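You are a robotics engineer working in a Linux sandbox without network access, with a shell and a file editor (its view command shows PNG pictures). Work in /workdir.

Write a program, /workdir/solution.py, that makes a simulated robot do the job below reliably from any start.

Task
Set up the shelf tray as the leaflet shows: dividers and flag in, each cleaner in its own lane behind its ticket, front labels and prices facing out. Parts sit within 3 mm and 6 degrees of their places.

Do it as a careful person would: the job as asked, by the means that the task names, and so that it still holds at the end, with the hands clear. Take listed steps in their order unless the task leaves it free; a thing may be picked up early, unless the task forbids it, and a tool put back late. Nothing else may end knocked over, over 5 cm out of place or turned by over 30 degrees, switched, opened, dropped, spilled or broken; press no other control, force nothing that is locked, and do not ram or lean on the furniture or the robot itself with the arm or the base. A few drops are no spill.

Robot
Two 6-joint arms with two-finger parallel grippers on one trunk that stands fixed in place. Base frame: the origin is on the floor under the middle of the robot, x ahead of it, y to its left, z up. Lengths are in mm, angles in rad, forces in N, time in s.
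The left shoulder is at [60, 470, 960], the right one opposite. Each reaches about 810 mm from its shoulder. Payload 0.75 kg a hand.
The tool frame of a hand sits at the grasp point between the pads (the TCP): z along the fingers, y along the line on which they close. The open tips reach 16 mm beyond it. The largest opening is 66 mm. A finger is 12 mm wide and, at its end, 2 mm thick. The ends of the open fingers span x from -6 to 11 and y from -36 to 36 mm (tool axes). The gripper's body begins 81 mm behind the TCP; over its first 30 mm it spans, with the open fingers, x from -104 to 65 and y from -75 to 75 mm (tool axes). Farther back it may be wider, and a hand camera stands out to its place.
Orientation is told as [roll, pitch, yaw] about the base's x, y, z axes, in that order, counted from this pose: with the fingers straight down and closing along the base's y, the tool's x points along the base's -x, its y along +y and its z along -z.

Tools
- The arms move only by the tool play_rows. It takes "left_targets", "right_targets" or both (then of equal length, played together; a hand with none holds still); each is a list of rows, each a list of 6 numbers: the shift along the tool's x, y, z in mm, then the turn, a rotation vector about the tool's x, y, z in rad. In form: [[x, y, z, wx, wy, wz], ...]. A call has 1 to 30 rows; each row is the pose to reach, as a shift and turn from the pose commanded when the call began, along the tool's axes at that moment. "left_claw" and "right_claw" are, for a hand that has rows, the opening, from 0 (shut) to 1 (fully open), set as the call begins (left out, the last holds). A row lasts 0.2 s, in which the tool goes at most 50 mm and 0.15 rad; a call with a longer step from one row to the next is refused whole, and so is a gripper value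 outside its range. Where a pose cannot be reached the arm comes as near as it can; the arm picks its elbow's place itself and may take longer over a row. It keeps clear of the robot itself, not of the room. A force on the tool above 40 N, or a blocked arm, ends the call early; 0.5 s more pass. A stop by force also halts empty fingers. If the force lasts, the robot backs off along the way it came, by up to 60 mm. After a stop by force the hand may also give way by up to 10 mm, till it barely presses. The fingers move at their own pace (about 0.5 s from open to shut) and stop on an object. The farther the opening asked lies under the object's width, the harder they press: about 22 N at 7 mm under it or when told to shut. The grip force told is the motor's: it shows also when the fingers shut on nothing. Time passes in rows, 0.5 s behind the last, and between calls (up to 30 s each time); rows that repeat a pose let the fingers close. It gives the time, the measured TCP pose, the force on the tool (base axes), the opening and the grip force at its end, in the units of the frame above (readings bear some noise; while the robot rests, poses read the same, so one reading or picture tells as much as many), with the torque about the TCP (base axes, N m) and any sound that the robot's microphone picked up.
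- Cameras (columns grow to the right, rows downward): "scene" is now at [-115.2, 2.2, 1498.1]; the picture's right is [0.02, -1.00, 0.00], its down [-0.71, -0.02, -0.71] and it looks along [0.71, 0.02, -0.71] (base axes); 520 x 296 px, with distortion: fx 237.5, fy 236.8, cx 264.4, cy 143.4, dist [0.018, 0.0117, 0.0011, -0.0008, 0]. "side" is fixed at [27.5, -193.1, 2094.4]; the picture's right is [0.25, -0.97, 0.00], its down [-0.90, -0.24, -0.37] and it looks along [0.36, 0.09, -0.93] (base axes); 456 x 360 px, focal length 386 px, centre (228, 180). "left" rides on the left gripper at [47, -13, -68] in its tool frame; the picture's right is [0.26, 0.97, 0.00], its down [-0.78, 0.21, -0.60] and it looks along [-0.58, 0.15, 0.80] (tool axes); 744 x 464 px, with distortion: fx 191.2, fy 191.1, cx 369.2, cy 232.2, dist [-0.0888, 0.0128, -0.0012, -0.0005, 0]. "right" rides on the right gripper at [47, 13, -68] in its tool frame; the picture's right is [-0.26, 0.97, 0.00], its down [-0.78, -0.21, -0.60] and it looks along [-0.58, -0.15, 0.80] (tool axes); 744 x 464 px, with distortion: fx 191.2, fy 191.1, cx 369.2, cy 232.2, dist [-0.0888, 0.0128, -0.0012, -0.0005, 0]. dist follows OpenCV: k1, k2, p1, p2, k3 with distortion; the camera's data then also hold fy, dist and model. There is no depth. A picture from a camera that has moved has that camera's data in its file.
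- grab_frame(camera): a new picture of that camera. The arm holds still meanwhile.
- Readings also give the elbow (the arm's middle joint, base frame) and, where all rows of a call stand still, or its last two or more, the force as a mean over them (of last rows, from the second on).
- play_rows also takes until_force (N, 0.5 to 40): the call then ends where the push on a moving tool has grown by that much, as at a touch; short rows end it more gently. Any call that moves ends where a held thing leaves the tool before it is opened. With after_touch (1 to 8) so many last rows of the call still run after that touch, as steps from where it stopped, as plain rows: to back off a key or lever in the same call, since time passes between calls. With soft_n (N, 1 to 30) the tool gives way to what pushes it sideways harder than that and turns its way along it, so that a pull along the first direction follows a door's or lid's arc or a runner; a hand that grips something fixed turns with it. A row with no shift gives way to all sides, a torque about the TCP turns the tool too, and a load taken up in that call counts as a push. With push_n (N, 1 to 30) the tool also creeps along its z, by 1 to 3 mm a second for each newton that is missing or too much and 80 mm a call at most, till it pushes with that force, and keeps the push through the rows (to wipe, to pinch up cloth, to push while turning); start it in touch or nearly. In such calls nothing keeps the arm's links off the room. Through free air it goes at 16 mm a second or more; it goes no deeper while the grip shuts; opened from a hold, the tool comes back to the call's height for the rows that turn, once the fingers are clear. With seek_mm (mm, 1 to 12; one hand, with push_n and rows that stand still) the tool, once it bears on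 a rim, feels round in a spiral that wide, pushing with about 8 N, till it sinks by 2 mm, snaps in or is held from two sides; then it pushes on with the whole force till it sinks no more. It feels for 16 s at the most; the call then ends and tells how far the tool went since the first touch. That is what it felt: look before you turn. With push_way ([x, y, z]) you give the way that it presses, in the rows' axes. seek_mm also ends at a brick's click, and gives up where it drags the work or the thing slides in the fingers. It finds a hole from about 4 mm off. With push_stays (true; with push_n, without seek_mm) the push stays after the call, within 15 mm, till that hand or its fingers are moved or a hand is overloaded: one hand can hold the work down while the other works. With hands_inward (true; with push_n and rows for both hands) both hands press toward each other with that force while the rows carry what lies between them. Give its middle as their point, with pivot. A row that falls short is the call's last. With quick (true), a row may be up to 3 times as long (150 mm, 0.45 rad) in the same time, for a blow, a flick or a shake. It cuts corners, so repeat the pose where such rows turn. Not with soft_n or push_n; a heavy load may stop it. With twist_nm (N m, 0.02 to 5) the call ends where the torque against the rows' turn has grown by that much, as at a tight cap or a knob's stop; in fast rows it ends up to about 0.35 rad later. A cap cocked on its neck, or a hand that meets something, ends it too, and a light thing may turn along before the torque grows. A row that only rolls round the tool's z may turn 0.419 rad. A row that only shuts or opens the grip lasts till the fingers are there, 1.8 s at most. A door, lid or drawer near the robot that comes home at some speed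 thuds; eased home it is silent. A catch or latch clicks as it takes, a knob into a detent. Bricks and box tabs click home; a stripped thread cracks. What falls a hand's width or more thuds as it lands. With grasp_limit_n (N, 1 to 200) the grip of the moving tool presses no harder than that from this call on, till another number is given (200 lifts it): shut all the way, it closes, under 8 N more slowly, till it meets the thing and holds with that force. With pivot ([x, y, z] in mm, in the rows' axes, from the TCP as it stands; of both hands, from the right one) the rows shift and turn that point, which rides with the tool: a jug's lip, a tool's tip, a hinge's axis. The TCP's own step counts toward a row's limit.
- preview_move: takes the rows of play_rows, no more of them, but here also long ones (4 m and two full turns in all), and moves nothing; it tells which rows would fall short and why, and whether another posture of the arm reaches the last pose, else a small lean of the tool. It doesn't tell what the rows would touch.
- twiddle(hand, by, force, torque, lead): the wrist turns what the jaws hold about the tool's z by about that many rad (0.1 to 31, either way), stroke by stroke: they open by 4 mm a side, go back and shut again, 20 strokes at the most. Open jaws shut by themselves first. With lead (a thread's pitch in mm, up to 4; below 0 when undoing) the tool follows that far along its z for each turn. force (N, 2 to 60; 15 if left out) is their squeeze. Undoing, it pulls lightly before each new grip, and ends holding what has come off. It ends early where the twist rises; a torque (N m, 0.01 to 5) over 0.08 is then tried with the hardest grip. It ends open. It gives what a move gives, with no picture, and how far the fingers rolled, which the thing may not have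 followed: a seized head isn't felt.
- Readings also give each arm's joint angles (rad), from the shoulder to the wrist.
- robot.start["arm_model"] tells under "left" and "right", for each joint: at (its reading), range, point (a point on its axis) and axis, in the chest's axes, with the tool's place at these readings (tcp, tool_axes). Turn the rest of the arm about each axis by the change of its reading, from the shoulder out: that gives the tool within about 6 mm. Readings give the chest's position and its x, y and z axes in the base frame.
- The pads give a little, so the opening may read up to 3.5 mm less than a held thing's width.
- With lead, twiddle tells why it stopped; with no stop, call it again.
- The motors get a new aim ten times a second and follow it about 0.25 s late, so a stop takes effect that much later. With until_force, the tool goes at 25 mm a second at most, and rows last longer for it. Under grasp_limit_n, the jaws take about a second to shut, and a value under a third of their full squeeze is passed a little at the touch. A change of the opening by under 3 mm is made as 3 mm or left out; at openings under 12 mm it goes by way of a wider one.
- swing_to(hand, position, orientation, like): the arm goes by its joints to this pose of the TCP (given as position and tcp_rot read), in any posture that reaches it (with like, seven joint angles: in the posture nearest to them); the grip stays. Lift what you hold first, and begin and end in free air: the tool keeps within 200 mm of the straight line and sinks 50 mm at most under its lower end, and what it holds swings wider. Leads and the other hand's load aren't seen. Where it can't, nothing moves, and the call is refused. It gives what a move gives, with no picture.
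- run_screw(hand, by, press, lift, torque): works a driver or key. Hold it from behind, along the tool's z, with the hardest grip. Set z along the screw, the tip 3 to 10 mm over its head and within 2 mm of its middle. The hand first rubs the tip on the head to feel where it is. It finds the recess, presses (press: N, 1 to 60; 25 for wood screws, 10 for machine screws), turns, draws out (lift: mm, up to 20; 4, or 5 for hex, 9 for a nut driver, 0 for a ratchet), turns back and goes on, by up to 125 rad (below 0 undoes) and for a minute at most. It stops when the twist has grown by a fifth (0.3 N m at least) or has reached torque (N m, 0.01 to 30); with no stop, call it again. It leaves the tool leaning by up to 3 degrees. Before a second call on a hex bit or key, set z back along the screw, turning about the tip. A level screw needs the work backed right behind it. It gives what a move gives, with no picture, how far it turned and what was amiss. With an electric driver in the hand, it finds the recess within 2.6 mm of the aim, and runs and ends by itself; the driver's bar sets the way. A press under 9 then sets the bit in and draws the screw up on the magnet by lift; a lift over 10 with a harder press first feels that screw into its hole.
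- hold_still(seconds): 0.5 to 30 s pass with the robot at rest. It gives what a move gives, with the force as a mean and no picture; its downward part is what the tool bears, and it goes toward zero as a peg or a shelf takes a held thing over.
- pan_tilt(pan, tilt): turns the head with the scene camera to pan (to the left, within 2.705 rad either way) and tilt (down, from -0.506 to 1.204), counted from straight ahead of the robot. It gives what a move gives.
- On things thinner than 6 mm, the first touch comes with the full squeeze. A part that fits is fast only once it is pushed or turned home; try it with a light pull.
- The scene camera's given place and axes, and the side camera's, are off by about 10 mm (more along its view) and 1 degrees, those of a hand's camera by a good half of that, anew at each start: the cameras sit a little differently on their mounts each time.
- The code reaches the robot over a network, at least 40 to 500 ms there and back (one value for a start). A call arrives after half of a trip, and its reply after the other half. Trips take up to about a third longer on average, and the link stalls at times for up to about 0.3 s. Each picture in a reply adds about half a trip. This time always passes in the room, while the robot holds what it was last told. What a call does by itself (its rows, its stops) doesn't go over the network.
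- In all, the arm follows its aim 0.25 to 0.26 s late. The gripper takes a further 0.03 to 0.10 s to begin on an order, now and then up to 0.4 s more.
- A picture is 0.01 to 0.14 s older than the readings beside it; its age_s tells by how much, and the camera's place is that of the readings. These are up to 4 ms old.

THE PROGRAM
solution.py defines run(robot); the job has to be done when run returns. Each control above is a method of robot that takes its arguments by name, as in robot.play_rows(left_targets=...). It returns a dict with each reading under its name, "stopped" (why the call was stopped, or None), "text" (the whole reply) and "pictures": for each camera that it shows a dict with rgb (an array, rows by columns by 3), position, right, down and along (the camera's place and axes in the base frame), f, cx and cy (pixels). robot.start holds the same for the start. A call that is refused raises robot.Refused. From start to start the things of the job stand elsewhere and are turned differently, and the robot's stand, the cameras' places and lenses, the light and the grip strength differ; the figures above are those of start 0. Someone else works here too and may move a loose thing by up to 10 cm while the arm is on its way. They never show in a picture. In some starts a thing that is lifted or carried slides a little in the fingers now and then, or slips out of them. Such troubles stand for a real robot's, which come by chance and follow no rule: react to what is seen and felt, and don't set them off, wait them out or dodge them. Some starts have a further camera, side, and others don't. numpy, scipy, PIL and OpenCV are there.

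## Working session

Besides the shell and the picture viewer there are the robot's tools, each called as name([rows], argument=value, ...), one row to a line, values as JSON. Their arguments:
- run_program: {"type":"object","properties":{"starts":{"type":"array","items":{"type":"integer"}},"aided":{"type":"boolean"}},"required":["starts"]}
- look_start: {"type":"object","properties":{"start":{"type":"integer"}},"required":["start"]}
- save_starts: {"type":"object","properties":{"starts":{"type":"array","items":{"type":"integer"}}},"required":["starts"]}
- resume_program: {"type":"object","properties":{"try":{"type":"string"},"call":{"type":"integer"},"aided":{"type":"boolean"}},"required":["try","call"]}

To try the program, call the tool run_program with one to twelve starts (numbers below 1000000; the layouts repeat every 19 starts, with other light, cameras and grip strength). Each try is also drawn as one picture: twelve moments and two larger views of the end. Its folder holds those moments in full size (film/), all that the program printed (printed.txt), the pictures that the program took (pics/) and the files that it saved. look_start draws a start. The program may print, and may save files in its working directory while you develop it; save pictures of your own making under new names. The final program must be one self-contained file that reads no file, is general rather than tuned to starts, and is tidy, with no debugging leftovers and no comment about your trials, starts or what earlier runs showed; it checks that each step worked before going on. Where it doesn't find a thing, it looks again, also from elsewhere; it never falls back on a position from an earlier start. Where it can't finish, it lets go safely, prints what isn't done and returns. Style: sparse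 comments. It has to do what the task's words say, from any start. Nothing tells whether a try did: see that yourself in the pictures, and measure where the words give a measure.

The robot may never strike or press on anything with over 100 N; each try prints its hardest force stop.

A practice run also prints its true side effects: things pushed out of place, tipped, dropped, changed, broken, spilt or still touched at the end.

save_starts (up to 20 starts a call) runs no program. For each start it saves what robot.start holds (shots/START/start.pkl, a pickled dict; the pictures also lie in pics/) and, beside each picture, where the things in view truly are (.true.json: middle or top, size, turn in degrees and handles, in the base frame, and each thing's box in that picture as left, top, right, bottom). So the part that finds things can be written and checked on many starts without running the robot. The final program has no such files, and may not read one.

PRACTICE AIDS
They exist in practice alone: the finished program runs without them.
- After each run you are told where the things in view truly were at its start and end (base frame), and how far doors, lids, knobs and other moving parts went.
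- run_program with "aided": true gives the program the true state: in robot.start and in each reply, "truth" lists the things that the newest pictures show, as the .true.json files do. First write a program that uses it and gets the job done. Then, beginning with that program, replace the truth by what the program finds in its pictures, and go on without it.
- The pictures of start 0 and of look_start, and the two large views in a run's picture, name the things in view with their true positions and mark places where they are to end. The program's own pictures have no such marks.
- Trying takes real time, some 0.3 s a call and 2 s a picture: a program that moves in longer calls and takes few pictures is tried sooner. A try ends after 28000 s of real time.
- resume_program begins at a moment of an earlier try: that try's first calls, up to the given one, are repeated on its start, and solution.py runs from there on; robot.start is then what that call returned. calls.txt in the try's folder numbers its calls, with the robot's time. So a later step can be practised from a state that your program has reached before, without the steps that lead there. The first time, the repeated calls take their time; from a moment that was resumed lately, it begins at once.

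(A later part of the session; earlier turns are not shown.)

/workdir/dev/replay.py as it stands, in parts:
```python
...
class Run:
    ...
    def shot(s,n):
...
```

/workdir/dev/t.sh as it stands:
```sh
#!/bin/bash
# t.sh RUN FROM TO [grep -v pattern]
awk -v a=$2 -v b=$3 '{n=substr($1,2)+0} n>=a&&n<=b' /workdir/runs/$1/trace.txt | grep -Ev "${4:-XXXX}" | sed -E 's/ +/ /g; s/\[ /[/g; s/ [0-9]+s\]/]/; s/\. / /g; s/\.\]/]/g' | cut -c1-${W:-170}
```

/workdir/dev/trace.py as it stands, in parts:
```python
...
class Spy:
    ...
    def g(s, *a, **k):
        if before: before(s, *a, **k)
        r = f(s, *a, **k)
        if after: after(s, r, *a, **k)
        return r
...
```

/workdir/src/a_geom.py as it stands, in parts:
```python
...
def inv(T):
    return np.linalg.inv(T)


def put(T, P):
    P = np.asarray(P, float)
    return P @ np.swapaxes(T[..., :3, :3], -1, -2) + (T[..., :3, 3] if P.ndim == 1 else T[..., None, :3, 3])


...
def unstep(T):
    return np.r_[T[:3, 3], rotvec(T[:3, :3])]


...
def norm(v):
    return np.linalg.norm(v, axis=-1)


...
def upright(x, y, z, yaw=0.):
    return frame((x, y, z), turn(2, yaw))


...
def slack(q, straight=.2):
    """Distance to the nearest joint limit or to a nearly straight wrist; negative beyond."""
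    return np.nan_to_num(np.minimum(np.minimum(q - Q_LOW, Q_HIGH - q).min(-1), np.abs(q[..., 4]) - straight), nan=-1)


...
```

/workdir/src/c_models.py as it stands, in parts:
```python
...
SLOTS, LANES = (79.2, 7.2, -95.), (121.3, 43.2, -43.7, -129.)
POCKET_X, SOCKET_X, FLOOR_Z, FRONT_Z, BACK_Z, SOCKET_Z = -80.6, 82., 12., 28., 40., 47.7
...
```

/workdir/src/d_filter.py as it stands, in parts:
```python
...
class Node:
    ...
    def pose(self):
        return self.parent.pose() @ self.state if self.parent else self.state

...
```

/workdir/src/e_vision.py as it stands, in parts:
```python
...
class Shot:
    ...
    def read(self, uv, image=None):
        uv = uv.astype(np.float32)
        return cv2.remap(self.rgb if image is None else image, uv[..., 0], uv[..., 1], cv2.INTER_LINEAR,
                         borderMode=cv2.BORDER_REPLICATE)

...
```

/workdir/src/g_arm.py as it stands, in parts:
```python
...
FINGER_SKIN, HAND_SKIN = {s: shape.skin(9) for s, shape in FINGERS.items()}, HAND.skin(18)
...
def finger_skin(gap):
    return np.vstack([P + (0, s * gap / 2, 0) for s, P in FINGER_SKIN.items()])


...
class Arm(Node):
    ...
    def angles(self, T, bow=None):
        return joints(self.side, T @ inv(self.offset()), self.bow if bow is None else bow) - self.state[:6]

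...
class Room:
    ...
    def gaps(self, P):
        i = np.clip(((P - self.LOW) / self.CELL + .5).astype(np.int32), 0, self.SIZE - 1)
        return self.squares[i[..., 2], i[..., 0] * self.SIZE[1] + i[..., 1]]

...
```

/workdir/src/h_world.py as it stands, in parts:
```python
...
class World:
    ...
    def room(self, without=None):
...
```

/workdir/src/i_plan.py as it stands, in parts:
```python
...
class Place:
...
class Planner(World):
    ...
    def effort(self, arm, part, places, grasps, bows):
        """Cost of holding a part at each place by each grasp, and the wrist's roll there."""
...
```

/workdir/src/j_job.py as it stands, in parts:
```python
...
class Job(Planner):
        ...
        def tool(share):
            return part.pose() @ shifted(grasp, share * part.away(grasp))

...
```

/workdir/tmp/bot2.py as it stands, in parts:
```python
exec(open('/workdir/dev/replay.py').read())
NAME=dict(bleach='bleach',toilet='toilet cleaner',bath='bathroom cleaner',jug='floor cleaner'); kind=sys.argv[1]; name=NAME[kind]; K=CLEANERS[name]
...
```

run_program(starts=[20,21,22,23,25,26,27,28], aided=true)

```text
start 20: the program ran to its end; ended at 2190 s after 1255 calls; force stops 0; side effects: none; picture: runs/012_start20/film.png
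truly, at the start (base frame, mm): shelf tray middle [501.0, 55.0, 904.0], turned -91.0 degrees; lane divider middle [485.0, 351.0, 916.0], turned -89.0 degrees; lane divider middle [486.0, 311.0, 916.0], turned -89.0 degrees; lane divider middle [487.0, 271.0, 916.0], turned -89.0 degrees; teal price ticket middle [473.0, 408.0, 909.0], turned -89.0 degrees; yellow price ticket middle [427.0, 478.0, 909.0], turned -89.0 degrees; purple price ticket middle [428.0, 407.0, 909.0], turned -89.0 degrees; green price ticket middle [472.0, 479.0, 909.0], turned -89.0 degrees; offer flag middle [532.0, 470.0, 1001.0], turned -89.0 degrees; small bathroom cleaner bottle middle [494.0, -215.0, 969.0], turned -95.0 degrees; small floor cleaner jug middle [475.0, -307.0, 973.0], turned -106.0 degrees; small bleach bottle middle [458.0, -396.0, 956.0], turned -31.0 degrees; small toilet cleaner bottle middle [444.0, -471.0, 959.0], turned -125.0 degrees; small toilet cleaner bottle middle [577.0, -235.0, 959.0], turned 71.0 degrees; small bleach bottle middle [561.0, -319.0, 956.0], turned -141.0 degrees; small bathroom cleaner bottle middle [547.0, -388.0, 969.0], turned -21.0 degrees
truly, at the end (base frame, mm): shelf tray middle [501.0, 55.0, 904.0], turned -91.0 degrees; lane divider middle [502.0, 134.0, 921.0], turned -90.0 degrees; lane divider middle [501.0, 63.0, 921.0], turned -91.0 degrees; lane divider middle [501.0, -40.0, 921.0], turned -90.0 degrees; teal price ticket middle [422.0, 178.0, 913.0], turned -91.0 degrees; yellow price ticket middle [421.0, 100.0, 913.0], turned -90.0 degrees; purple price ticket middle [420.0, 12.0, 913.0], turned -90.0 degrees; green price ticket middle [420.0, -74.0, 913.0], turned -91.0 degrees; offer flag middle [580.0, 54.0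, 1006.0], turned -91.0 degrees; small bathroom cleaner bottle middle [521.0, 98.0, 978.0], turned -91.0 degrees; small floor cleaner jug middle [524.0, 11.0, 981.0], turned -90.0 degrees; small bleach bottle middle [530.0, -74.0, 964.0], turned -91.0 degrees; small toilet cleaner bottle middle [523.0, 177.0, 967.0], turned -90.0 degrees; small toilet cleaner bottle middle [469.0, 178.0, 967.0], turned -90.0 degrees; small bleach bottle middle [472.0, -73.0, 964.0], turned -88.0 degrees; small bathroom cleaner bottle middle [467.0, 98.0, 978.0], turned -90.0 degrees
The tray is set up.

start 21: the program ran to its end; ended at 1366 s after 805 calls; force stops 3, the hardest at 40 N; side effects: none; picture: runs/012_start21/film.png
truly, at the start (base frame, mm): shelf tray middle [450.0, 142.0, 904.0], turned -90.0 degrees; lane divider middle [435.0, 450.0, 916.0], turned -90.0 degrees; lane divider middle [435.0, 410.0, 916.0], turned -90.0 degrees; lane divider middle [435.0, 370.0, 916.0], turned -90.0 degrees; teal price ticket middle [425.0, 507.0, 909.0], turned -90.0 degrees; yellow price ticket middle [380.0, 578.0, 909.0], turned -90.0 degrees; purple price ticket middle [380.0, 507.0, 909.0], turned -90.0 degrees; green price ticket middle [425.0, 578.0, 909.0], turned -90.0 degrees; offer flag middle [485.0, 568.0, 1001.0], turned -90.0 degrees; small bathroom cleaner bottle middle [425.0, -115.0, 969.0], turned -84.0 degrees; small floor cleaner jug middle [424.0, -209.0, 973.0], turned -95.0 degrees; small bleach bottle middle [424.0, -300.0, 956.0], turned -20.0 degrees; small toilet cleaner bottle middle [425.0, -376.0, 959.0], turned -114.0 degrees; small toilet cleaner bottle middle [511.0, -119.0, 959.0], turned 82.0 degrees; small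 bleach bottle middle [511.0, -204.0, 956.0], turned -130.0 degrees; small bathroom cleaner bottle middle [510.0, -275.0, 969.0], turned -10.0 degrees
truly, at the end (base frame, mm): shelf tray middle [450.0, 142.0, 904.0], turned -90.0 degrees; lane divider middle [450.0, 221.0, 921.0], turned -90.0 degrees; lane divider middle [449.0, 149.0, 921.0], turned -90.0 degrees; lane divider middle [450.0, 48.0, 920.0], turned -90.0 degrees; teal price ticket middle [369.0, 263.0, 913.0], turned -90.0 degrees; yellow price ticket middle [369.0, 185.0, 913.0], turned -90.0 degrees; purple price ticket middle [370.0, 98.0, 913.0], turned -90.0 degrees; green price ticket middle [370.0, 12.0, 913.0], turned -90.0 degrees; offer flag middle [532.0, 142.0, 1005.0], turned -90.0 degrees; small bathroom cleaner bottle middle [469.0, 184.0, 978.0], turned -90.0 degrees; small floor cleaner jug middle [474.0, 99.0, 981.0], turned -89.0 degrees; small bleach bottle middle [483.0, 13.0, 964.0], turned -88.0 degrees; small toilet cleaner bottle middle [471.0, 264.0, 967.0], turned -89.0 degrees; small toilet cleaner bottle middle [416.0, 264.0, 967.0], turned -89.0 degrees; small bleach bottle middle [422.0, 13.0, 964.0], turned -87.0 degrees; small bathroom cleaner bottle middle [416.0, 184.0, 978.0], turned -90.0 degrees
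The tray is set up.

start 22: the program ran to its end; ended at 1490 s after 917 calls; force stops 0; side effects: none; picture: runs/012_start22/film.png
truly, at the start (base frame, mm): shelf tray middle [471.0, -22.0, 904.0], turned -94.0 degrees; lane divider middle [435.0, 300.0, 916.0], turned -90.0 degrees; lane divider middle [435.0, 260.0, 916.0], turned -90.0 degrees; lane divider middle [435.0, 220.0, 916.0], turned -90.0 degrees; teal price ticket middle [425.0, 357.0, 909.0], turned -90.0 degrees; yellow price ticket middle [380.0, 428.0, 909.0], turned -90.0 degrees; purple price ticket middle [380.0, 357.0, 909.0], turned -90.0 degrees; green price ticket middle [425.0, 428.0, 909.0], turned -90.0 degrees; offer flag middle [485.0, 418.0, 1001.0], turned -90.0 degrees; small bathroom cleaner bottle middle [408.0, -300.0, 969.0], turned -85.0 degrees; small floor cleaner jug middle [406.0, -394.0, 973.0], turned -96.0 degrees; small bleach bottle middle [404.0, -485.0, 956.0], turned -21.0 degrees; small toilet cleaner bottle middle [403.0, -561.0, 959.0], turned -115.0 degrees; small toilet cleaner bottle middle [494.0, -306.0, 959.0], turned 81.0 degrees; small bleach bottle middle [492.0, -391.0, 956.0], turned -131.0 degrees; small bathroom cleaner bottle middle [490.0, -462.0, 969.0], turned -11.0 degrees
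truly, at the end (base frame, mm): shelf tray middle [471.0, -22.0, 904.0], turned -94.0 degrees; lane divider middle [476.0, 57.0, 921.0], turned -94.0 degrees; lane divider middle [471.0, -15.0, 921.0], turned -94.0 degrees; lane divider middle [464.0, -116.0, 921.0], turned -94.0 degrees; teal price ticket middle [398.0, 104.0, 913.0], turned -94.0 degrees; yellow price ticket middle [394.0, 26.0, 913.0], turned -94.0 degrees; purple price ticket middle [388.0, -61.0, 913.0], turned -94.0 degrees; green price ticket middle [382.0, -146.0, 913.0], turned -94.0 degrees; offer flag middle [552.0, -28.0, 1005.0], turned -93.0 degrees; small bathroom cleaner bottle middle [492.0, 21.0, 978.0], turned -94.0 degrees; small floor cleaner jug middle [491.0, -68.0, 981.0], turned -93.0 degrees; small bleach bottle middle [492.0, -152.0, 964.0], turned -93.0 degrees; small toilet cleaner bottle middle [499.0, 98.0, 967.0], turned -94.0 degrees; small toilet cleaner bottle middle [445.0, 103.0, 967.0], turned -94.0 degrees; small bleach bottle middle [431.0, -148.0, 964.0], turned -94.0 degrees; small bathroom cleaner bottle middle [439.0, 25.0, 978.0], turned -93.0 degrees
The tray is set up.

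start 23: the program ran to its end; ended at 10892 s after 5441 calls; force stops 4, the hardest at 40 N; side effects: none; picture: runs/012_start23/film.png
truly, at the start (base frame, mm): shelf tray middle [506.0, 40.0, 904.0], turned -83.0 degrees; lane divider middle [485.0, 353.0, 916.0], turned -94.0 degrees; lane divider middle [482.0, 313.0, 916.0], turned -94.0 degrees; lane divider middle [479.0, 273.0, 916.0], turned -94.0 degrees; teal price ticket middle [479.0, 410.0, 909.0], turned -94.0 degrees; yellow price ticket middle [440.0, 484.0, 909.0], turned -94.0 degrees; purple price ticket middle [434.0, 414.0, 909.0], turned -94.0 degrees; green price ticket middle [485.0, 481.0, 909.0], turned -94.0 degrees; offer flag middle [544.0, 467.0, 1001.0], turned -94.0 degrees; small bathroom cleaner bottle middle [493.0, -208.0, 969.0], turned -91.0 degrees; small floor cleaner jug middle [481.0, -302.0, 973.0], turned -102.0 degrees; small bleach bottle middle [470.0, -392.0, 956.0], turned -27.0 degrees; small toilet cleaner bottle middle [462.0, -467.0, 959.0], turned -121.0 degrees; small toilet cleaner bottle middle [577.0, -223.0, 959.0], turned 75.0 degrees; small bleach bottle middle [567.0, -307.0, 956.0], turned -137.0 degrees; small bathroom cleaner bottle middle [559.0, -377.0, 969.0], turned -17.0 degrees
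truly, at the end (base frame, mm): shelf tray middle [513.0, 39.0, 904.0], turned -83.0 degrees; lane divider middle [503.0, 117.0, 921.0], turned -83.0 degrees; lane divider middle [513.0, 47.0, 921.0], turned -83.0 degrees; lane divider middle [525.0, -56.0, 920.0], turned -83.0 degrees; teal price ticket middle [525.0, 592.0, 886.0], turned -84.0 degrees; yellow price ticket middle [428.0, 73.0, 913.0], turned -83.0 degrees; purple price ticket middle [418.0, 149.0, 913.0], turned -83.0 degrees; green price ticket middle [439.0, -15.0, 913.0], turned -83.0 degrees; offer flag middle [542.0, 658.0, 1002.0], turned -82.0 degrees; small bathroom cleaner bottle middle [478.0, 79.0, 978.0], turned -53.0 degrees; small floor cleaner jug middle [542.0, -299.0, 946.0], turned -103.0 degrees; small bleach bottle middle [488.0, -386.0, 956.0], turned -20.0 degrees; small toilet cleaner bottle middle [497.0, -2.0, 911.0], turned -102.0 degrees; small toilet cleaner bottle middle [489.0, -441.0, 959.0], turned -7.0 degrees; small bleach bottle middle [618.0, -312.0, 939.0], turned -120.0 degrees; small bathroom cleaner bottle middle [575.0, -369.0, 969.0], turned -20.0 degrees
Not done: green ticket (it does not stay in its place); purple ticket (it does not go into its place); teal ticket (it does not go into its place); flag (it does not stay in its place); toilet cleaner (it does not stay in its place); bathroom cleaner (it does not stay in its place); floor cleaner (it does not stay in its place); bleach (it does not stay in its place); toilet cleaner (it does not go into its place); bathroom cleaner (it does not go into its place); floor cleaner (it does not go into its place); bleach (it is not to be seen)

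start 25: the program ran to its end; ended at 1768 s after 963 calls; force stops 0; side effects: ln bleach1 is still touched; picture: runs/012_start25/film.png
truly, at the start (base frame, mm): shelf tray middle [407.0, 86.0, 904.0], turned -99.0 degrees; lane divider middle [371.0, 403.0, 916.0], turned -88.0 degrees; lane divider middle [373.0, 363.0, 916.0], turned -88.0 degrees; lane divider middle [374.0, 323.0, 916.0], turned -88.0 degrees; teal price ticket middle [359.0, 460.0, 909.0], turned -88.0 degrees; yellow price ticket middle [312.0, 529.0, 909.0], turned -88.0 degrees; purple price ticket middle [314.0, 458.0, 909.0], turned -88.0 degrees; green price ticket middle [357.0, 531.0, 909.0], turned -88.0 degrees; offer flag middle [417.0, 523.0, 1001.0], turned -88.0 degrees; small bathroom cleaner bottle middle [364.0, -161.0, 969.0], turned -83.0 degrees; small floor cleaner jug middle [366.0, -255.0, 973.0], turned -94.0 degrees; small bleach bottle middle [368.0, -346.0, 956.0], turned -19.0 degrees; small toilet cleaner bottle middle [371.0, -422.0, 959.0], turned -113.0 degrees; small toilet cleaner bottle middle [450.0, -163.0, 959.0], turned 83.0 degrees; small bleach bottle middle [452.0, -248.0, 956.0], turned -129.0 degrees; small bathroom cleaner bottle middle [454.0, -319.0, 969.0], turned -9.0 degrees
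truly, at the end (base frame, mm): shelf tray middle [407.0, 85.0, 904.0], turned -99.0 degrees; lane divider middle [420.0, 163.0, 921.0], turned -99.0 degrees; lane divider middle [408.0, 92.0, 921.0], turned -99.0 degrees; lane divider middle [392.0, -7.0, 921.0], turned -100.0 degrees; teal price ticket middle [347.0, 218.0, 913.0], turned -100.0 degrees; yellow price ticket middle [334.0, 140.0, 913.0], turned -99.0 degrees; purple price ticket middle [320.0, 55.0, 913.0], turned -99.0 degrees; green price ticket middle [306.0, -29.0, 913.0], turned -99.0 degrees; offer flag middle [487.0, 72.0, 1005.0], turned -100.0 degrees; small bathroom cleaner bottle middle [433.0, 124.0, 978.0], turned -99.0 degrees; small floor cleaner jug middle [425.0, 37.0, 981.0], turned -100.0 degrees; small bleach bottle middle [432.0, -39.0, 966.0], turned -111.0 degrees; small toilet cleaner bottle middle [385.0, -37.0, 968.0], turned 114.0 degrees; small toilet cleaner bottle middle [393.0, 211.0, 967.0], turned -99.0 degrees; small bleach bottle middle [345.0, -37.0, 1004.0], turned -95.0 degrees; small bathroom cleaner bottle middle [380.0, 133.0, 978.0], turned -100.0 degrees
Not done: toilet cleaner (it does not go into its place); bleach (it does not go into its place)

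start 26: the program ran to its end; ended at 1385 s after 757 calls; force stops 0; side effects: none; picture: runs/012_start26/film.png
truly, at the start (base frame, mm): shelf tray middle [353.0, -21.0, 904.0], turned -93.0 degrees; lane divider middle [336.0, 308.0, 916.0], turned -83.0 degrees; lane divider middle [342.0, 268.0, 916.0], turned -83.0 degrees; lane divider middle [347.0, 229.0, 916.0], turned -83.0 degrees; teal price ticket middle [319.0, 363.0, 909.0], turned -83.0 degrees; yellow price ticket middle [265.0, 428.0, 909.0], turned -83.0 degrees; purple price ticket middle [274.0, 358.0, 909.0], turned -83.0 degrees; green price ticket middle [310.0, 434.0, 909.0], turned -83.0 degrees; offer flag middle [371.0, 432.0, 1001.0], turned -83.0 degrees; small bathroom cleaner bottle middle [340.0, -263.0, 969.0], turned -93.0 degrees; small floor cleaner jug middle [325.0, -356.0, 973.0], turned -104.0 degrees; small bleach bottle middle [311.0, -446.0, 956.0], turned -29.0 degrees; small toilet cleaner bottle middle [300.0, -521.0, 959.0], turned -123.0 degrees; small toilet cleaner bottle middle [424.0, -280.0, 959.0], turned 73.0 degrees; small bleach bottle middle [411.0, -364.0, 956.0], turned -139.0 degrees; small bathroom cleaner bottle middle [400.0, -434.0, 969.0], turned -19.0 degrees
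truly, at the end (base frame, mm): shelf tray middle [353.0, -21.0, 904.0], turned -93.0 degrees; lane divider middle [357.0, 58.0, 921.0], turned -93.0 degrees; lane divider middle [354.0, -14.0, 921.0], turned -93.0 degrees; lane divider middle [349.0, -116.0, 921.0], turned -92.0 degrees; teal price ticket middle [278.0, 104.0, 913.0], turned -93.0 degrees; yellow price ticket middle [275.0, 26.0, 913.0], turned -93.0 degrees; purple price ticket middle [271.0, -62.0, 913.0], turned -93.0 degrees; green price ticket middle [267.0, -146.0, 913.0], turned -93.0 degrees; offer flag middle [433.0, -25.0, 1006.0], turned -93.0 degrees; small bathroom cleaner bottle middle [375.0, 21.0, 978.0], turned -93.0 degrees; small floor cleaner jug middle [374.0, -65.0, 981.0], turned -93.0 degrees; small bleach bottle middle [378.0, -152.0, 964.0], turned -92.0 degrees; small toilet cleaner bottle middle [380.0, 99.0, 967.0], turned -92.0 degrees; small toilet cleaner bottle middle [326.0, 103.0, 967.0], turned -93.0 degrees; small bleach bottle middle [317.0, -147.0, 964.0], turned -92.0 degrees; small bathroom cleaner bottle middle [319.0, 25.0, 978.0], turned -93.0 degrees
The tray is set up.

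start 27: the program ran to its end; ended at 1195 s after 693 calls; force stops 0; side effects: none; picture: runs/012_start27/film.png
truly, at the start (base frame, mm): shelf tray middle [390.0, 103.0, 904.0], turned -89.0 degrees; lane divider middle [373.0, 411.0, 916.0], turned -92.0 degrees; lane divider middle [371.0, 371.0, 916.0], turned -92.0 degrees; lane divider middle [370.0, 331.0, 916.0], turned -92.0 degrees; teal price ticket middle [365.0, 469.0, 909.0], turned -92.0 degrees; yellow price ticket middle [322.0, 541.0, 909.0], turned -92.0 degrees; purple price ticket middle [320.0, 470.0, 909.0], turned -92.0 degrees; green price ticket middle [367.0, 540.0, 909.0], turned -92.0 degrees; offer flag middle [427.0, 528.0, 1001.0], turned -92.0 degrees; small bathroom cleaner bottle middle [356.0, -169.0, 969.0], turned -79.0 degrees; small floor cleaner jug middle [363.0, -263.0, 973.0], turned -90.0 degrees; small bleach bottle middle [371.0, -353.0, 956.0], turned -15.0 degrees; small toilet cleaner bottle middle [378.0, -429.0, 959.0], turned -109.0 degrees; small toilet cleaner bottle middle [442.0, -166.0, 959.0], turned 87.0 degrees; small bleach bottle middle [449.0, -251.0, 956.0], turned -125.0 degrees; small bathroom cleaner bottle middle [455.0, -321.0, 969.0], turned -5.0 degrees
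truly, at the end (base frame, mm): shelf tray middle [390.0, 103.0, 904.0], turned -89.0 degrees; lane divider middle [388.0, 182.0, 921.0], turned -89.0 degrees; lane divider middle [389.0, 110.0, 921.0], turned -89.0 degrees; lane divider middle [391.0, 8.0, 921.0], turned -89.0 degrees; teal price ticket middle [308.0, 223.0, 913.0], turned -89.0 degrees; yellow price ticket middle [309.0, 146.0, 913.0], turned -89.0 degrees; purple price ticket middle [310.0, 58.0, 913.0], turned -89.0 degrees; green price ticket middle [311.0, -28.0, 913.0], turned -89.0 degrees; offer flag middle [472.0, 104.0, 1005.0], turned -90.0 degrees; small bathroom cleaner bottle middle [407.0, 146.0, 978.0], turned -89.0 degrees; small floor cleaner jug middle [415.0, 60.0, 981.0], turned -88.0 degrees; small bleach bottle middle [423.0, -25.0, 964.0], turned -90.0 degrees; small toilet cleaner bottle middle [528.0, 214.0, 910.0], turned -93.0 degrees; small toilet cleaner bottle middle [354.0, 224.0, 967.0], turned -88.0 degrees; small bleach bottle middle [362.0, -27.0, 964.0], turned -89.0 degrees; small bathroom cleaner bottle middle [355.0, 146.0, 978.0], turned -89.0 degrees
The tray is set up.

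start 28: the program ran to its end; ended at 1890 s after 1132 calls; force stops 2, the hardest at 60 N; side effects: none; picture: runs/012_start28/film.png
truly, at the start (base frame, mm): shelf tray middle [415.0, 52.0, 904.0], turned -97.0 degrees; lane divider middle [373.0, 405.0, 916.0], turned -89.0 degrees; lane divider middle [373.0, 365.0, 916.0], turned -89.0 degrees; lane divider middle [374.0, 325.0, 916.0], turned -89.0 degrees; teal price ticket middle [362.0, 461.0, 909.0], turned -89.0 degrees; yellow price ticket middle [316.0, 532.0, 909.0], turned -89.0 degrees; purple price ticket middle [317.0, 461.0, 909.0], turned -89.0 degrees; green price ticket middle [361.0, 532.0, 909.0], turned -89.0 degrees; offer flag middle [421.0, 523.0, 1001.0], turned -89.0 degrees; small bathroom cleaner bottle middle [364.0, -206.0, 969.0], turned -89.0 degrees; small floor cleaner jug middle [356.0, -300.0, 973.0], turned -100.0 degrees; small bleach bottle middle [348.0, -390.0, 956.0], turned -25.0 degrees; small toilet cleaner bottle middle [342.0, -466.0, 959.0], turned -119.0 degrees; small toilet cleaner bottle middle [449.0, -217.0, 959.0], turned 77.0 degrees; small bleach bottle middle [442.0, -302.0, 956.0], turned -135.0 degrees; small bathroom cleaner bottle middle [436.0, -373.0, 969.0], turned -15.0 degrees
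truly, at the end (base frame, mm): shelf tray middle [415.0, 52.0, 904.0], turned -97.0 degrees; lane divider middle [424.0, 130.0, 921.0], turned -97.0 degrees; lane divider middle [416.0, 59.0, 921.0], turned -97.0 degrees; lane divider middle [404.0, -42.0, 921.0], turned -97.0 degrees; teal price ticket middle [350.0, 182.0, 913.0], turned -97.0 degrees; yellow price ticket middle [340.0, 104.0, 913.0], turned -97.0 degrees; purple price ticket middle [330.0, 18.0, 913.0], turned -97.0 degrees; green price ticket middle [320.0, -67.0, 913.0], turned -97.0 degrees; offer flag middle [496.0, 42.0, 1005.0], turned -98.0 degrees; small bathroom cleaner bottle middle [438.0, 92.0, 978.0], turned -97.0 degrees; small floor cleaner jug middle [434.0, 5.0, 981.0], turned -97.0 degrees; small bleach bottle middle [429.0, -79.0, 964.0], turned -96.0 degrees; small toilet cleaner bottle middle [449.0, 169.0, 967.0], turned -98.0 degrees; small toilet cleaner bottle middle [395.0, 176.0, 967.0], turned -97.0 degrees; small bleach bottle middle [372.0, -73.0, 964.0], turned -94.0 degrees; small bathroom cleaner bottle middle [435.0, -370.0, 970.0], turned -15.0 degrees
Not done: bathroom cleaner (it does not go into its place)
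```

```bash
cd /workdir && python3 dev/score.py 012 && grep -h '!!' runs/012_*/trace.txt | cut -c1-140 | head -40
```

```text
012_start20 [1255 p490 2190s] END cpu 234 {'hops': 25, 'lowerF': 9, 'find': 1, 'fitF': 11, 'jump': 60, 'over': 1}
    flagB(-3,0,1;0)!! bleaF(3,1,0;3)!!
012_start21 [805 p300 1366s] END cpu 152 {'hops': 22, 'find': 2, 'fitF': 6, 'short': 1, 'jump': 27, 'odd': 3, 'over': 1}
    
012_start22 [917 p319 1490s] END cpu 168 {'hops': 23, 'lowerF': 1, 'find': 1, 'fitF': 11, 'jump': 12, 'over': 1}
    bathB(-3,1,0;0)!!
012_start23 [5441 p1876 10892s] END cpu 1378 {'hops': 82, 'pickF': 25, 'lowerF': 81, 'inspF': 148, 'find': 26, 'nogo': 687, 'noview': 203, 'fitF': 165, 'jump': 96, 'odd': 6, 'over': 55}
    teal(160,426,-27;-1)!! purp(-0,164,0;0)!! gree(1,84,0;0)!! flagB(22,611,-3;1)!! bathF(5,1,0;30)!! flooF(21,-295,-35;-20)!! bleaF(-47,-290,-8;63)!! toilF(13,-160,-56;-19)!! toilF(-48,-595,-8;76)!! bleaB(31,-232,-25;-37)!! bathB(-9,-456,-9;63)!!
012_start25 [963 p353 1768s] END cpu 239 {'hops': 23, 'pickF': 2, 'lowerF': 4, 'inspF': 21, 'find': 4, 'nogo': 24, 'noview': 3, 'fitF': 48, 'short': 38, 'jump': 24, 'odd': 8, 'over': 7}
    bleaB(14,10,2;-12)!! toilB(-24,-245,1;-147)!! bleaF(-12,-1,40;4)!!
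012_start26 [757 p271 1384s] END cpu 140 {'hops': 20, 'lowerF': 1, 'find': 1, 'fitF': 14, 'jump': 28, 'over': 1}
    
012_start27 [693 p245 1195s] END cpu 143 {'hops': 21, 'pickF': 1, 'find': 3, 'noview': 1, 'fitF': 15, 'jump': 16, 'over': 2}
    bathB(-3,-1,0;0)!! toilB(119,-13,-57;-4)!!
012_start28 [1132 p416 1890s] END cpu 173 {'hops': 21, 'lowerF': 11, 'find': 1, 'fitF': 6, 'jump': 8, 'odd': 2, 'over': 1}
    bathB(-3,-1,0;0)!! bathB(51,-460,-8;82)!!
[430 p157 721s]    !! {'stopped': 'stopped in row 6 (right hand): the force on the tool passed its limit at 40 N (the readings are from afte
[432 p157 724s]    !! {'stopped': 'stopped in row 7 (right hand): the force on the tool passed its limit at 40 N (the readings are from afte
[483 p179 799s]    !! {'stopped': 'stopped in row 5 (right hand): the force on the tool passed its limit at 40 N (the readings are from afte
[2790 p815 5231s]    !! {'left hand out of reach, approached as far as the arm can': "row 19 (row 19: the arm can't take that pose from this
[2792 p815 5235s]    !! {'left hand out of reach, approached as far as the arm can': 'row 9 (row 9: joint 4, 6 at its end (1 is at the shoul
[3133 p908 6178s]    !! {'stopped': 'stopped in row 6 (right hand): the force on the tool passed its limit at 40 N (the readings are from af
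[3431 p1034 6780s]    !! {'stopped': 'stopped in row 5 (right hand): the force on the tool passed its limit at 40 N (the readings are from a
[3433 p1034 6783s]    !! {'stopped': 'stopped in row 6 (right hand): the force on the tool passed its limit at 40 N (the readings are from a
[3435 p1034 6786s]    !! {'stopped': 'stopped in row 6 (right hand): the force on the tool passed its limit at 40 N (the readings are from a
[409 p153 753s]    !! {'left hand out of reach, approached as far as the arm can': 'row 12 (row 12: the arm would meet the other arm; short 
[411 p153 755s]    !! {'left hand out of reach, approached as far as the arm can': 'row 2 (row 2: the arm would meet the other arm; short by
[413 p153 757s]    !! {'left hand out of reach, approached as far as the arm can': 'row 2 (row 2: the arm would meet the other arm; short by
[694 p253 1229s]    !! {'right hand out of reach, approached as far as the arm can': "row 3 (row 3: the arm would meet the robot's body; sho
[939 p349 1718s]    !! {'left hand out of reach, approached as far as the arm can': "row 9 (row 9: the arm would meet the robot's body; shor
[942 p349 1724s]    !! {'left hand out of reach, approached as far as the arm can': "row 8 (row 8: the arm would meet the robot's body; shor
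[944 p349 1726s]    !! {'left hand out of reach, approached as far as the arm can': "row 1 (row 1: the arm would meet the robot's body; shor
[946 p349 1728s]    !! {'left hand out of reach, approached as far as the arm can': "row 1 (row 1: the arm would meet the robot's body; shor
[120 p39 233s]    !! {'stopped': 'stopped in row 18 (left hand): the force on the tool passed its limit at 60 N (the readings are from after
[122 p39 236s]    !! {'stopped': 'stopped in row 6 (left hand): the force on the tool passed its limit at 41 N (the readings are from after 
```

```bash
cd /workdir && for d in runs/012_*; do echo $d $(stat -c %y $d/solution.py | cut -c12-19) $(stat -c %y $d/trace.txt | cut -c12-19) $(ls -lt --time-style=full-iso $d/pics | sed -n '2p;$p' | awk '{print substr($7,1,8)}') $(du -sh $d | cut -f1); done; for d in runs/011_*; do echo $d $(ls -lt --time-style=full-iso $d/pics | sed -n '2p;$p' | awk '{print substr($7,1,8)}'); done
```

```text
runs/012_start20 22:56:02 23:56:08 00:00:00 00:00:00 309M
runs/012_start21 22:56:02 23:34:26 00:00:00 00:00:00 202M
runs/012_start22 22:56:19 23:36:55 00:00:00 00:00:00 222M
runs/012_start23 22:56:20 04:28:31 00:00:00 00:00:00 1.3G
runs/012_start25 22:56:18 23:51:32 00:00:00 00:00:00 247M
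runs/012_start26 22:56:20 23:34:19 00:00:00 00:00:00 197M
runs/012_start27 22:56:02 23:28:50 00:00:00 00:00:00 172M
runs/012_start28 22:56:02 23:46:28 00:00:00 00:00:00 298M
runs/011_start0 00:00:00 00:00:00
runs/011_start12 00:00:00 00:00:00
runs/011_start5 00:00:00 00:00:00
runs/011_start7 00:00:00 00:00:00
```

```bash
cd /workdir && grep -E 'PLAN|pick False|lower False|FIND|OVERV|LETGO|RELEASED|hunt|!!' runs/012_start23/trace.txt | sed -E 's/ +/ /g; s/\[ /[/g; s/ [0-9]+s\]/]/; s/\. / /g; s/\.\]/]/g' | cut -c1-175 | head -44
```

```text
[4 p0] OVERVIEW ['tray', 'holder', 'carton']
[6 p1] hunt tray True [501.5 39.4 876 ] 6 true-bel [4.5 0.6 -0 0.6]
[6 p1] hunt holder True [543 465.3 876 ] -5 
[6 p1] hunt carton True [512.6 -341.7 876 ] -7 
[23 p9] hunt toilet cleaner True [466.2 -468.7 879.9] -30 true-bel [-4.1 1.7 0.1 -0.8]
[23 p9] hunt bathroom cleaner True [497.6 -208.5 879.8] 0 true-bel [-4.6 0.5 0.2 -1.2]
[23 p9] hunt floor cleaner True [486.2 -301.9 879.7] -12 true-bel [-5.3 -0.1 0.3 0.3]
[23 p9] hunt bleach True [474.6 -392.4 879.7] 62 true-bel [-4.7 0.4 0.3 0.8]
[23 p9] hunt toilet cleaner False [0 0 0] 0 true-bel [577 -223 880 165]
[23 p9] hunt bathroom cleaner True [562.6 -378.7 879.8] 71 true-bel [-3.6 1.7 0.2 2.1]
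[23 p9] hunt floor cleaner True [553.6 -465.5 879.9] 1 true-bel [-72.6 163.5 0.1 -13 ]
[23 p9] hunt bleach True [571.6 -308.2 879.8] 102 true-bel [-4.6 1.2 0.2 -149.1]
[33 p14] hunt toilet cleaner True [587.1 -224.9 879.7] 150 true-bel [-10.1 1.9 0.3 15.3]
[33 p14] PLAN divider left [485 273 941] az-4 t35u > [509 47 945] az7 t35u stand tray [0 7.2] true-bel [-7.3 0.3 -0.1 0.4] | tray true-bel [-5.8 0.3 -0 0.4]
[64 p24] RELEASED divider [0.2 -0.2 -0 0 -0 0.2] true-bel [-6 0 -0 0.1] | tray true-bel [-5.6 0 -0 0.3]
[64 p24] PLAN divider right [506 46 943] az7 t55u > [518 -55 944] az7 t55u goal true-bel [-6 0 -0 0.1] | tray true-bel [-5.6 0 -0 0.3]
[96 p36] RELEASED divider [0.3 0.1 0 -0 -0.1 -0.1] true-bel [-4.8 1 -0 0.5] | tray true-bel [-5.6 -0.2 -0.1 0.4]
[96 p36] PLAN divider left [464 314 941] az-4 t25u > [486 44 945] az7 t25u goal true-bel [-7 0.5 -0.1 0.3] | tray true-bel [-5.6 -0.2 -0.1 0.4]
[126 p46] RELEASED divider [-0.1 -0.1 -0 0 -0.1 -0 ] true-bel [-5.3 0.4 -0.1 0.4] | tray true-bel [-5.3 -0.5 -0.1 0.3]
[126 p46] PLAN divider left [468 354 941] az-4 t15u > [479 116 945] az7 t15u goal true-bel [-6.8 0.7 0 0.4] | tray true-bel [-5.3 -0.5 -0.1 0.3]
[156 p56] RELEASED divider [0.2 -0.2 0 0 -0 0 ] true-bel [-6.2 -0.1 -0.1 0.3] | tray true-bel [-5.2 -0.7 -0.1 0.3]
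[156 p56] PLAN green ticket left [492 491 928] az-95 t42u > [416 162 933] az-83 t42u stand tray [-80.6 121.3] true-bel [-6.3 0.3 0.1 0.5] | tray true-bel [-5.2 -0.7 -0.1 0.3]
[189 p66] RELEASED green ticket [0.3 -0.3 0.1 0.1 0.1 0.1] true-bel [-4.7 -1.6 -0.4 0.2] | tray true-bel [-4.6 -0.9 -0.1 0.2]
[189 p66] PLAN green ticket left [417 152 933] az-84 t24u > [436 -12 933] az-84 t24u stand tray [-80.6 -43.7] true-bel [-4.7 -1.6 -0.4 0.2] | tray true-bel [-4.6 -0.9 -0.1 0.2
[217 p76] RELEASED green ticket [0.2 -0.2 0 0.2 0.1 0 ] true-bel [-4.4 -1.9 -0.4 0.3] | tray true-bel [-4.1 -0.9 -0.1 0.3]
[217 p76] PLAN green ticket right [434 4 933] az97 t24u > [443 -81 933] az97 t24u goal true-bel [-4.4 -1.9 -0.4 0.3] | tray true-bel [-4.1 -0.9 -0.1 0.3]
[250 p88] RELEASED green ticket [0.1 0.1 -0 -0.1 0.5 -0.1] true-bel [-3.6 -0.6 -0.4 0.4] | tray true-bel [-4.2 -1.3 -0.1 0.3]
[250 p88] PLAN green ticket right [434 5 933] az98 t24u > [443 -80 933] az97 t24u goal true-bel [-3.6 -0.6 -0.4 0.4] | tray true-bel [-4.2 -1.3 -0.1 0.3]
[285 p100] RELEASED green ticket [-0.1 0.1 -0 -0 -0 -0.2] true-bel [-4 -0.7 -0.4 0.4] | tray true-bel [-4 -1.5 -0.1 0.3]
[285 p100] PLAN green ticket right [433 5 933] az97 t24u > [443 -80 933] az97 t24u goal true-bel [-4 -0.7 -0.4 0.4] | tray true-bel [-4 -1.5 -0.1 0.3]
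[319 p114] RELEASED green ticket [0 0.1 -0 -0.1 0.3 -0.2] true-bel [-4.4 -0.8 -0.3 0.5] | tray true-bel [-4.2 -1.5 -0 0.2]
[319 p114] PLAN green ticket right [434 5 933] az98 t24u > [444 -80 933] az97 t24u goal true-bel [-4.4 -0.8 -0.3 0.5] | tray true-bel [-4.2 -1.5 -0 0.2]
[356 p128] RELEASED green ticket [0.1 -0.2 0 0 0.3 -0.3] true-bel [-3.8 -0.3 -0.4 0.5] | tray true-bel [-4.4 -1.4 -0 0.2]
[356 p128] PLAN green ticket right [434 5 933] az98 t18u > [444 -80 933] az97 t18u goal true-bel [-3.8 -0.3 -0.4 0.5] | tray true-bel [-4.4 -1.4 -0 0.2]
[389 p140] RELEASED green ticket [-0 -0.1 -0 0 0.3 -0.4] true-bel [-3.5 -0.6 -0.3 0.6] | tray true-bel [-4.2 -1.5 0 0.3]
[389 p140] PLAN green ticket right [434 4 933] az98 t24u > [444 -80 933] az97 t24u goal true-bel [-3.5 -0.6 -0.3 0.6] | tray true-bel [-4.2 -1.5 0 0.3]
[422 p152] RELEASED green ticket [0.2 -0 0 -0 0.5 -0.2] true-bel [-4.1 -0.3 -0.3 0.4] | tray true-bel [-4.5 -1.2 0 0.2]
[422 p152] PLAN green ticket left [436 -12 933] az-85 t24u > [436 -12 933] az-84 t24u stand tray [-80.6 -43.7] true-bel [-4.1 -0.3 -0.3 0.4] | tray true-bel [-4.5 -1.2 0 0.2]
[450 p162] RELEASED green ticket [0.3 -0.3 -0 0.2 0.2 0.3] true-bel [-3.8 -0.5 -0.3 -0.1] | tray true-bel [-4.2 -0.8 0 0.2]
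[450 p162] PLAN purple ticket left [440 414 929] az-95 t24u > [435 -12 933] az-84 t24u goal true-bel [-5.6 -0.4 0.2 0.5] | tray true-bel [-4.2 -0.8 0 0.2]
[501 p172] lower False
[533 p180] lower False
[565 p188] lower False
[601 p198] lower False
```

```bash
cd /workdir && dev/t.sh 012_start23 217 252 'fit ' | cut -c1-150; cat > tmp/d1.py <<'E'
exec(open('/workdir/dev/replay.py').read())
r=Run('012_start23'); sh=r.shot(81); j=r.job; arm=j.right; part=arm.held; print(part.name)
goal=Place(j.tray,upright(POCKET_X,LANES[3],FLOOR_Z)); G=inv(part.state)
print(j.effort(arm,part,[goal],G[None],1)); q=arm.angles(goal.pose()@G,1); print(q,slack(q))
pts=np.vstack([HAND_SKIN,finger_skin(part.opening)]); R=j.room(part); g=np.sqrt(R.gaps(put(arm.tool(q),pts)))*4; print(g.min(),pts[g<5], put(inv(j.tray.pose())@arm.tool(q),pts[g<5]))
k=np.argmin([norm(unstep(inv(G)@x)*[1,1,1,100,100,100]) for x in part.grasps]); print(off(part.grasps[k],G)); c=j.effort(arm,part,[goal],part.grasps,1)[0][0]; print(c[k],np.sort(c)[:10])
E
OMP_NUM_THREADS=1 python3 tmp/d1.py
```

```text
[217 p76] RELEASED green ticket [0.2 -0.2 0 0.2 0.1 0 ] true-bel [-4.4 -1.9 -0.4 0.3] | tray true-bel [-4.1 -0.9 -0.1 0.3]
[217 p76] PLAN green ticket right [434 4 933] az97 t24u > [443 -81 933] az97 t24u goal true-bel [-4.4 -1.9 -0.4 0.3] | tray true-bel [-4.1 -0.9 -0.1 0
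[218 p76] go left [312 51 1022] az-45 t65u ok [-1.7 -1.9 -1.7 0.3 -0.2 0.3] bow 1
[219 p76] go right [434 4 981] az97 t24u ok [-0.6 -0.1 -1 -0 0.1 0.1] bow 1
[221 p77] glide r [433.9 3.6 969.2] miss [0.1 0.3 -1.4] [-0.1 0.4 -0 ] F [12.8 12.9 2.2] 
[222 p77] glide r [433.7 3.6 947.6] miss [0.3 0.3 -1 ] [0.2 -0.1 0.1] F [11.6 11.6 1 ] 
[223 p77] glide r [433.6 3.7 937 ] miss [-0.3 -0.4 -3.5] [-0.3 0.1 0 ] F [-4.6 -5 0 ] 
[225 p78] glide r [433.6 3.5 933.2] miss [1.1 -0.8 -0.2] [0.1 0.2 -0.2] F [11.3 11.8 1.1] 
[226 p78] glide r [433.6 3.5 933.2] miss [-0.2 0.1 0.1] [0.3 -0.2 0 ] F [9.2 8.8 -1 ] 
[227 p78] grip right 0 -> 2.8
[228 p78] glide r [432.4 4.2 942 ] miss [0.4 -0.3 0.1] [-0 0.1 -0 ] F [1.4 1.3 -4 ] T
[229 p78] glide r [432.4 4.2 974 ] miss [-0.2 0.1 -2.4] [-0.1 0.1 0.2] F [-2.7 -2.2 -1.5] T
[229 p78] pick True gap 2.8
[230 p78] go right [443 -80 974] az97 t24u ok [-0 0.6 -0.5 0 0 -0.3] bow 1
[232 p80] inspect True vs place [1.1 0.4 41.4 -0.1 -0.2 -0.1] sd [0.4 0.5 0.5 0.5 0.3 0.3] gap 2.8 true-bel [-4.2 -2 -0.7 0.3] | tray true-bel [-3.9 -
[233 p80] go left [401 154 1070] az-75 t50u ok [0.6 -0.2 -0.6 0.2 0 -0.2] bow 1
[234 p80] go right [433 5 973] az98 t24u ok [1.4 0.5 0.5 0.2 0.1 0 ] bow 1
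[236 p82] inspect True vs place [1.2 84.4 38.8 -0 -0.1 -0.1] sd [0.3 0.5 0.6 0.5 0.3 0.2] gap 2.8 true-bel [-4.5 -1.7 -0.2 0.4] | tray true-bel [-4 -1
[237 p82] glide r [433.2 5.3 958.1] miss [-0 -0.3 3.5] [0.4 -0.2 -0.1] F [10.6 9.8 1.9] 
[239 p84] inspect True vs place [1 0.7 27.4 0.2 -0.1 -0 ] sd [0.3 0.5 0.6 0.5 0.3 0.2] gap 2.8 true-bel [-5.1 -1.2 -0.7 0.3] | tray true-bel [-4 -1.2 
[240 p84] glide r [433.2 5.4 953.7] miss [-0.4 0 4.1] [0.1 -0.1 -0.2] F [2.3 3.7 -0.5] 
[241 p84] glide r [433.2 5.4 946.2] miss [0.1 -0.5 -5.8] [-0.4 0.1 0.4] F [3.1 3.5 2.2] T
[242 p84] glide r [433.2 5.4 941.2] miss [0.1 -0.3 -1.4] [-0.3 0.1 0.1] F [10.3 10.9 0.3] T
[243 p84] glide r [433.2 5.4 931.2] miss [-0 0.2 2.5] [-0.2 0 0.1] F [10.9 9.3 0.7] T
[245 p86] inspect True vs place [0.9 1 0.2 0.1 0.3 -0.1] sd [0.3 0.6 0.6 0.6 0.3 0.2] gap 2.8 true-bel [-4 -1.5 -0.5 0.4] | tray true-bel [-4 -1.2 -0.
[245 p86] lower True
[246 p86] grip right 22 -> 21.8
[247 p86] glide r [432.8 5.5 946 ] miss [0.1 -0.6 -2.7] [-0.1 0.2 0 ] F [1.1 2 -4.3] T
[248 p86] glide r [432.9 5.5 979.6] miss [0.3 0.6 -1.5] [-0.2 0.1 0.1] F [-9.7 -10.1 -4.3] T
[250 p88] RELEASED green ticket [0.1 0.1 -0 -0.1 0.5 -0.1] true-bel [-3.6 -0.6 -0.4 0.4] | tray true-bel [-4.2 -1.3 -0.1 0.3]
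[250 p88] PLAN green ticket right [434 5 933] az98 t24u > [443 -80 933] az97 t24u goal true-bel [-3.6 -0.6 -0.4 0.4] | tray true-bel [-4.2 -1.3 -0.1 0
[252 p88] go left [296 -85 967] az0 t80u ok [0.5 2.4 1.4 0.2 -0.1 0.4] bow 1
green ticket
(array([[5.22]]), array([[-1.19]]))
[ 0.66  0.55  1.25  0.41  1.17 -1.19] 0.5962900312890983
4.0 [[  65.  -30. -111.]] [[ -50.16 -217.03  130.63]]Traceback (most recent call last):
  File "/workdir/tmp/d1.py", line 6, in <module>
    k=np.argmin([norm(unstep(inv(G)@x)*[1,1,1,100,100,100]) for x in part.grasps]); print(off(part.grasps[k],G)); c=j.effort(arm,part,[goal],part.grasps,1)[0][0]; print(c[k],np.sort(c)[:10])
                                                                                          ^^^
NameError: name 'off' is not defined
```

```bash
cd /workdir && cat > dev/e.sh <<'E'
#!/bin/bash
# e.sh RUN [extra pattern]: main events
grep -E "PLAN|pick False|lower False|FIND|OVERV|LETGO|REVIEW|!!|NOGO|NOVIEW${2:+|$2}" /workdir/runs/$1/trace.txt | sed -E 's/ +/ /g; s/\[ /[/g; s/ [0-9]+s\]/]/; s/\. / /g; s/\.\]/]/g; s/true-bel.*//' | cut -c1-${W:-130}
E
chmod +x dev/e.sh; dev/e.sh 012_start27 | tail -22
```

```text
[196 p72] FIND purple ticket
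[200 p73] OVERVIEW ['holder']
[204 p75] PLAN purple ticket left [285 440 929] az-67 t24u > [315 60 932] az-88 t24u goal 
[235 p85] PLAN yellow ticket left [257 507 929] az112 t12u > [313 148 932] az91 t12u goal 
[264 p95] PLAN teal ticket left [323 464 929] az113 t24u > [311 232 933] az91 t24u goal 
[292 p105] PLAN flag left [355 534 1017] az23 t45u > [473 107 1021] az1 t45u goal 
[324 p117] PLAN toilet cleaner right [391 -416 1025] az71 t48u > [364 73 1033] az91 t48u stand tray [-31 -43.7] 
[356 p127] PLAN toilet cleaner left [358 78 1031] az2 t20T > [406 243 1032] az1 t20T goal 
[386 p137] PLAN bathroom cleaner left [359 -164 1049] az-47 t60u > [411 153 1058] az-58 t60u goal 
[420 p151] PLAN floor cleaner right [369 -261 1062] az60 t48u > [416 62 1071] az61 t48u goal 
[455 p163] PLAN bleach right [380 -354 1035] az104 t35u > [426 -24 1043] az31 t35u goal 
[485 p173] PLAN toilet cleaner right [448 -180 1026] az-38 t20u > [386 -177 1026] az95 t20u stand carton [-35 110] 
[516 p183] PLAN toilet cleaner left [385 -174 1024] az-55 t60u > [351 242 1032] az2 t60u goal 
[516 p183] NOVIEW
[552 p197] FIND bathroom cleaner
[554 p198] PLAN bathroom cleaner right [442 -308 1051] az-59 t35u > [366 -27 1059] az91 t35u stand tray [-31 -129] 
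[586 p210] PLAN bathroom cleaner left [367 -23 1059] az-89 t35u > [356 146 1059] az32 t35u goal 
[616 p220] PLAN floor cleaner right [458 -394 1063] az48 t48u > [359 62 1071] az32 t48u goal 
[650 p230] FIND bleach
[652 p231] PLAN bleach right [430 -240 1035] az15 t20u > [368 -25 1043] az46 t20u goal 
[681 p241] REVIEWING
[691 p245] REVIEW [('flag', array([-2.7, 0.1, 0.6, 0.1, 0 , -2.8])), ('toilet cleaner', array([-0.5, -1.5, -0 , 0 , 0 , -0.2]))]
```

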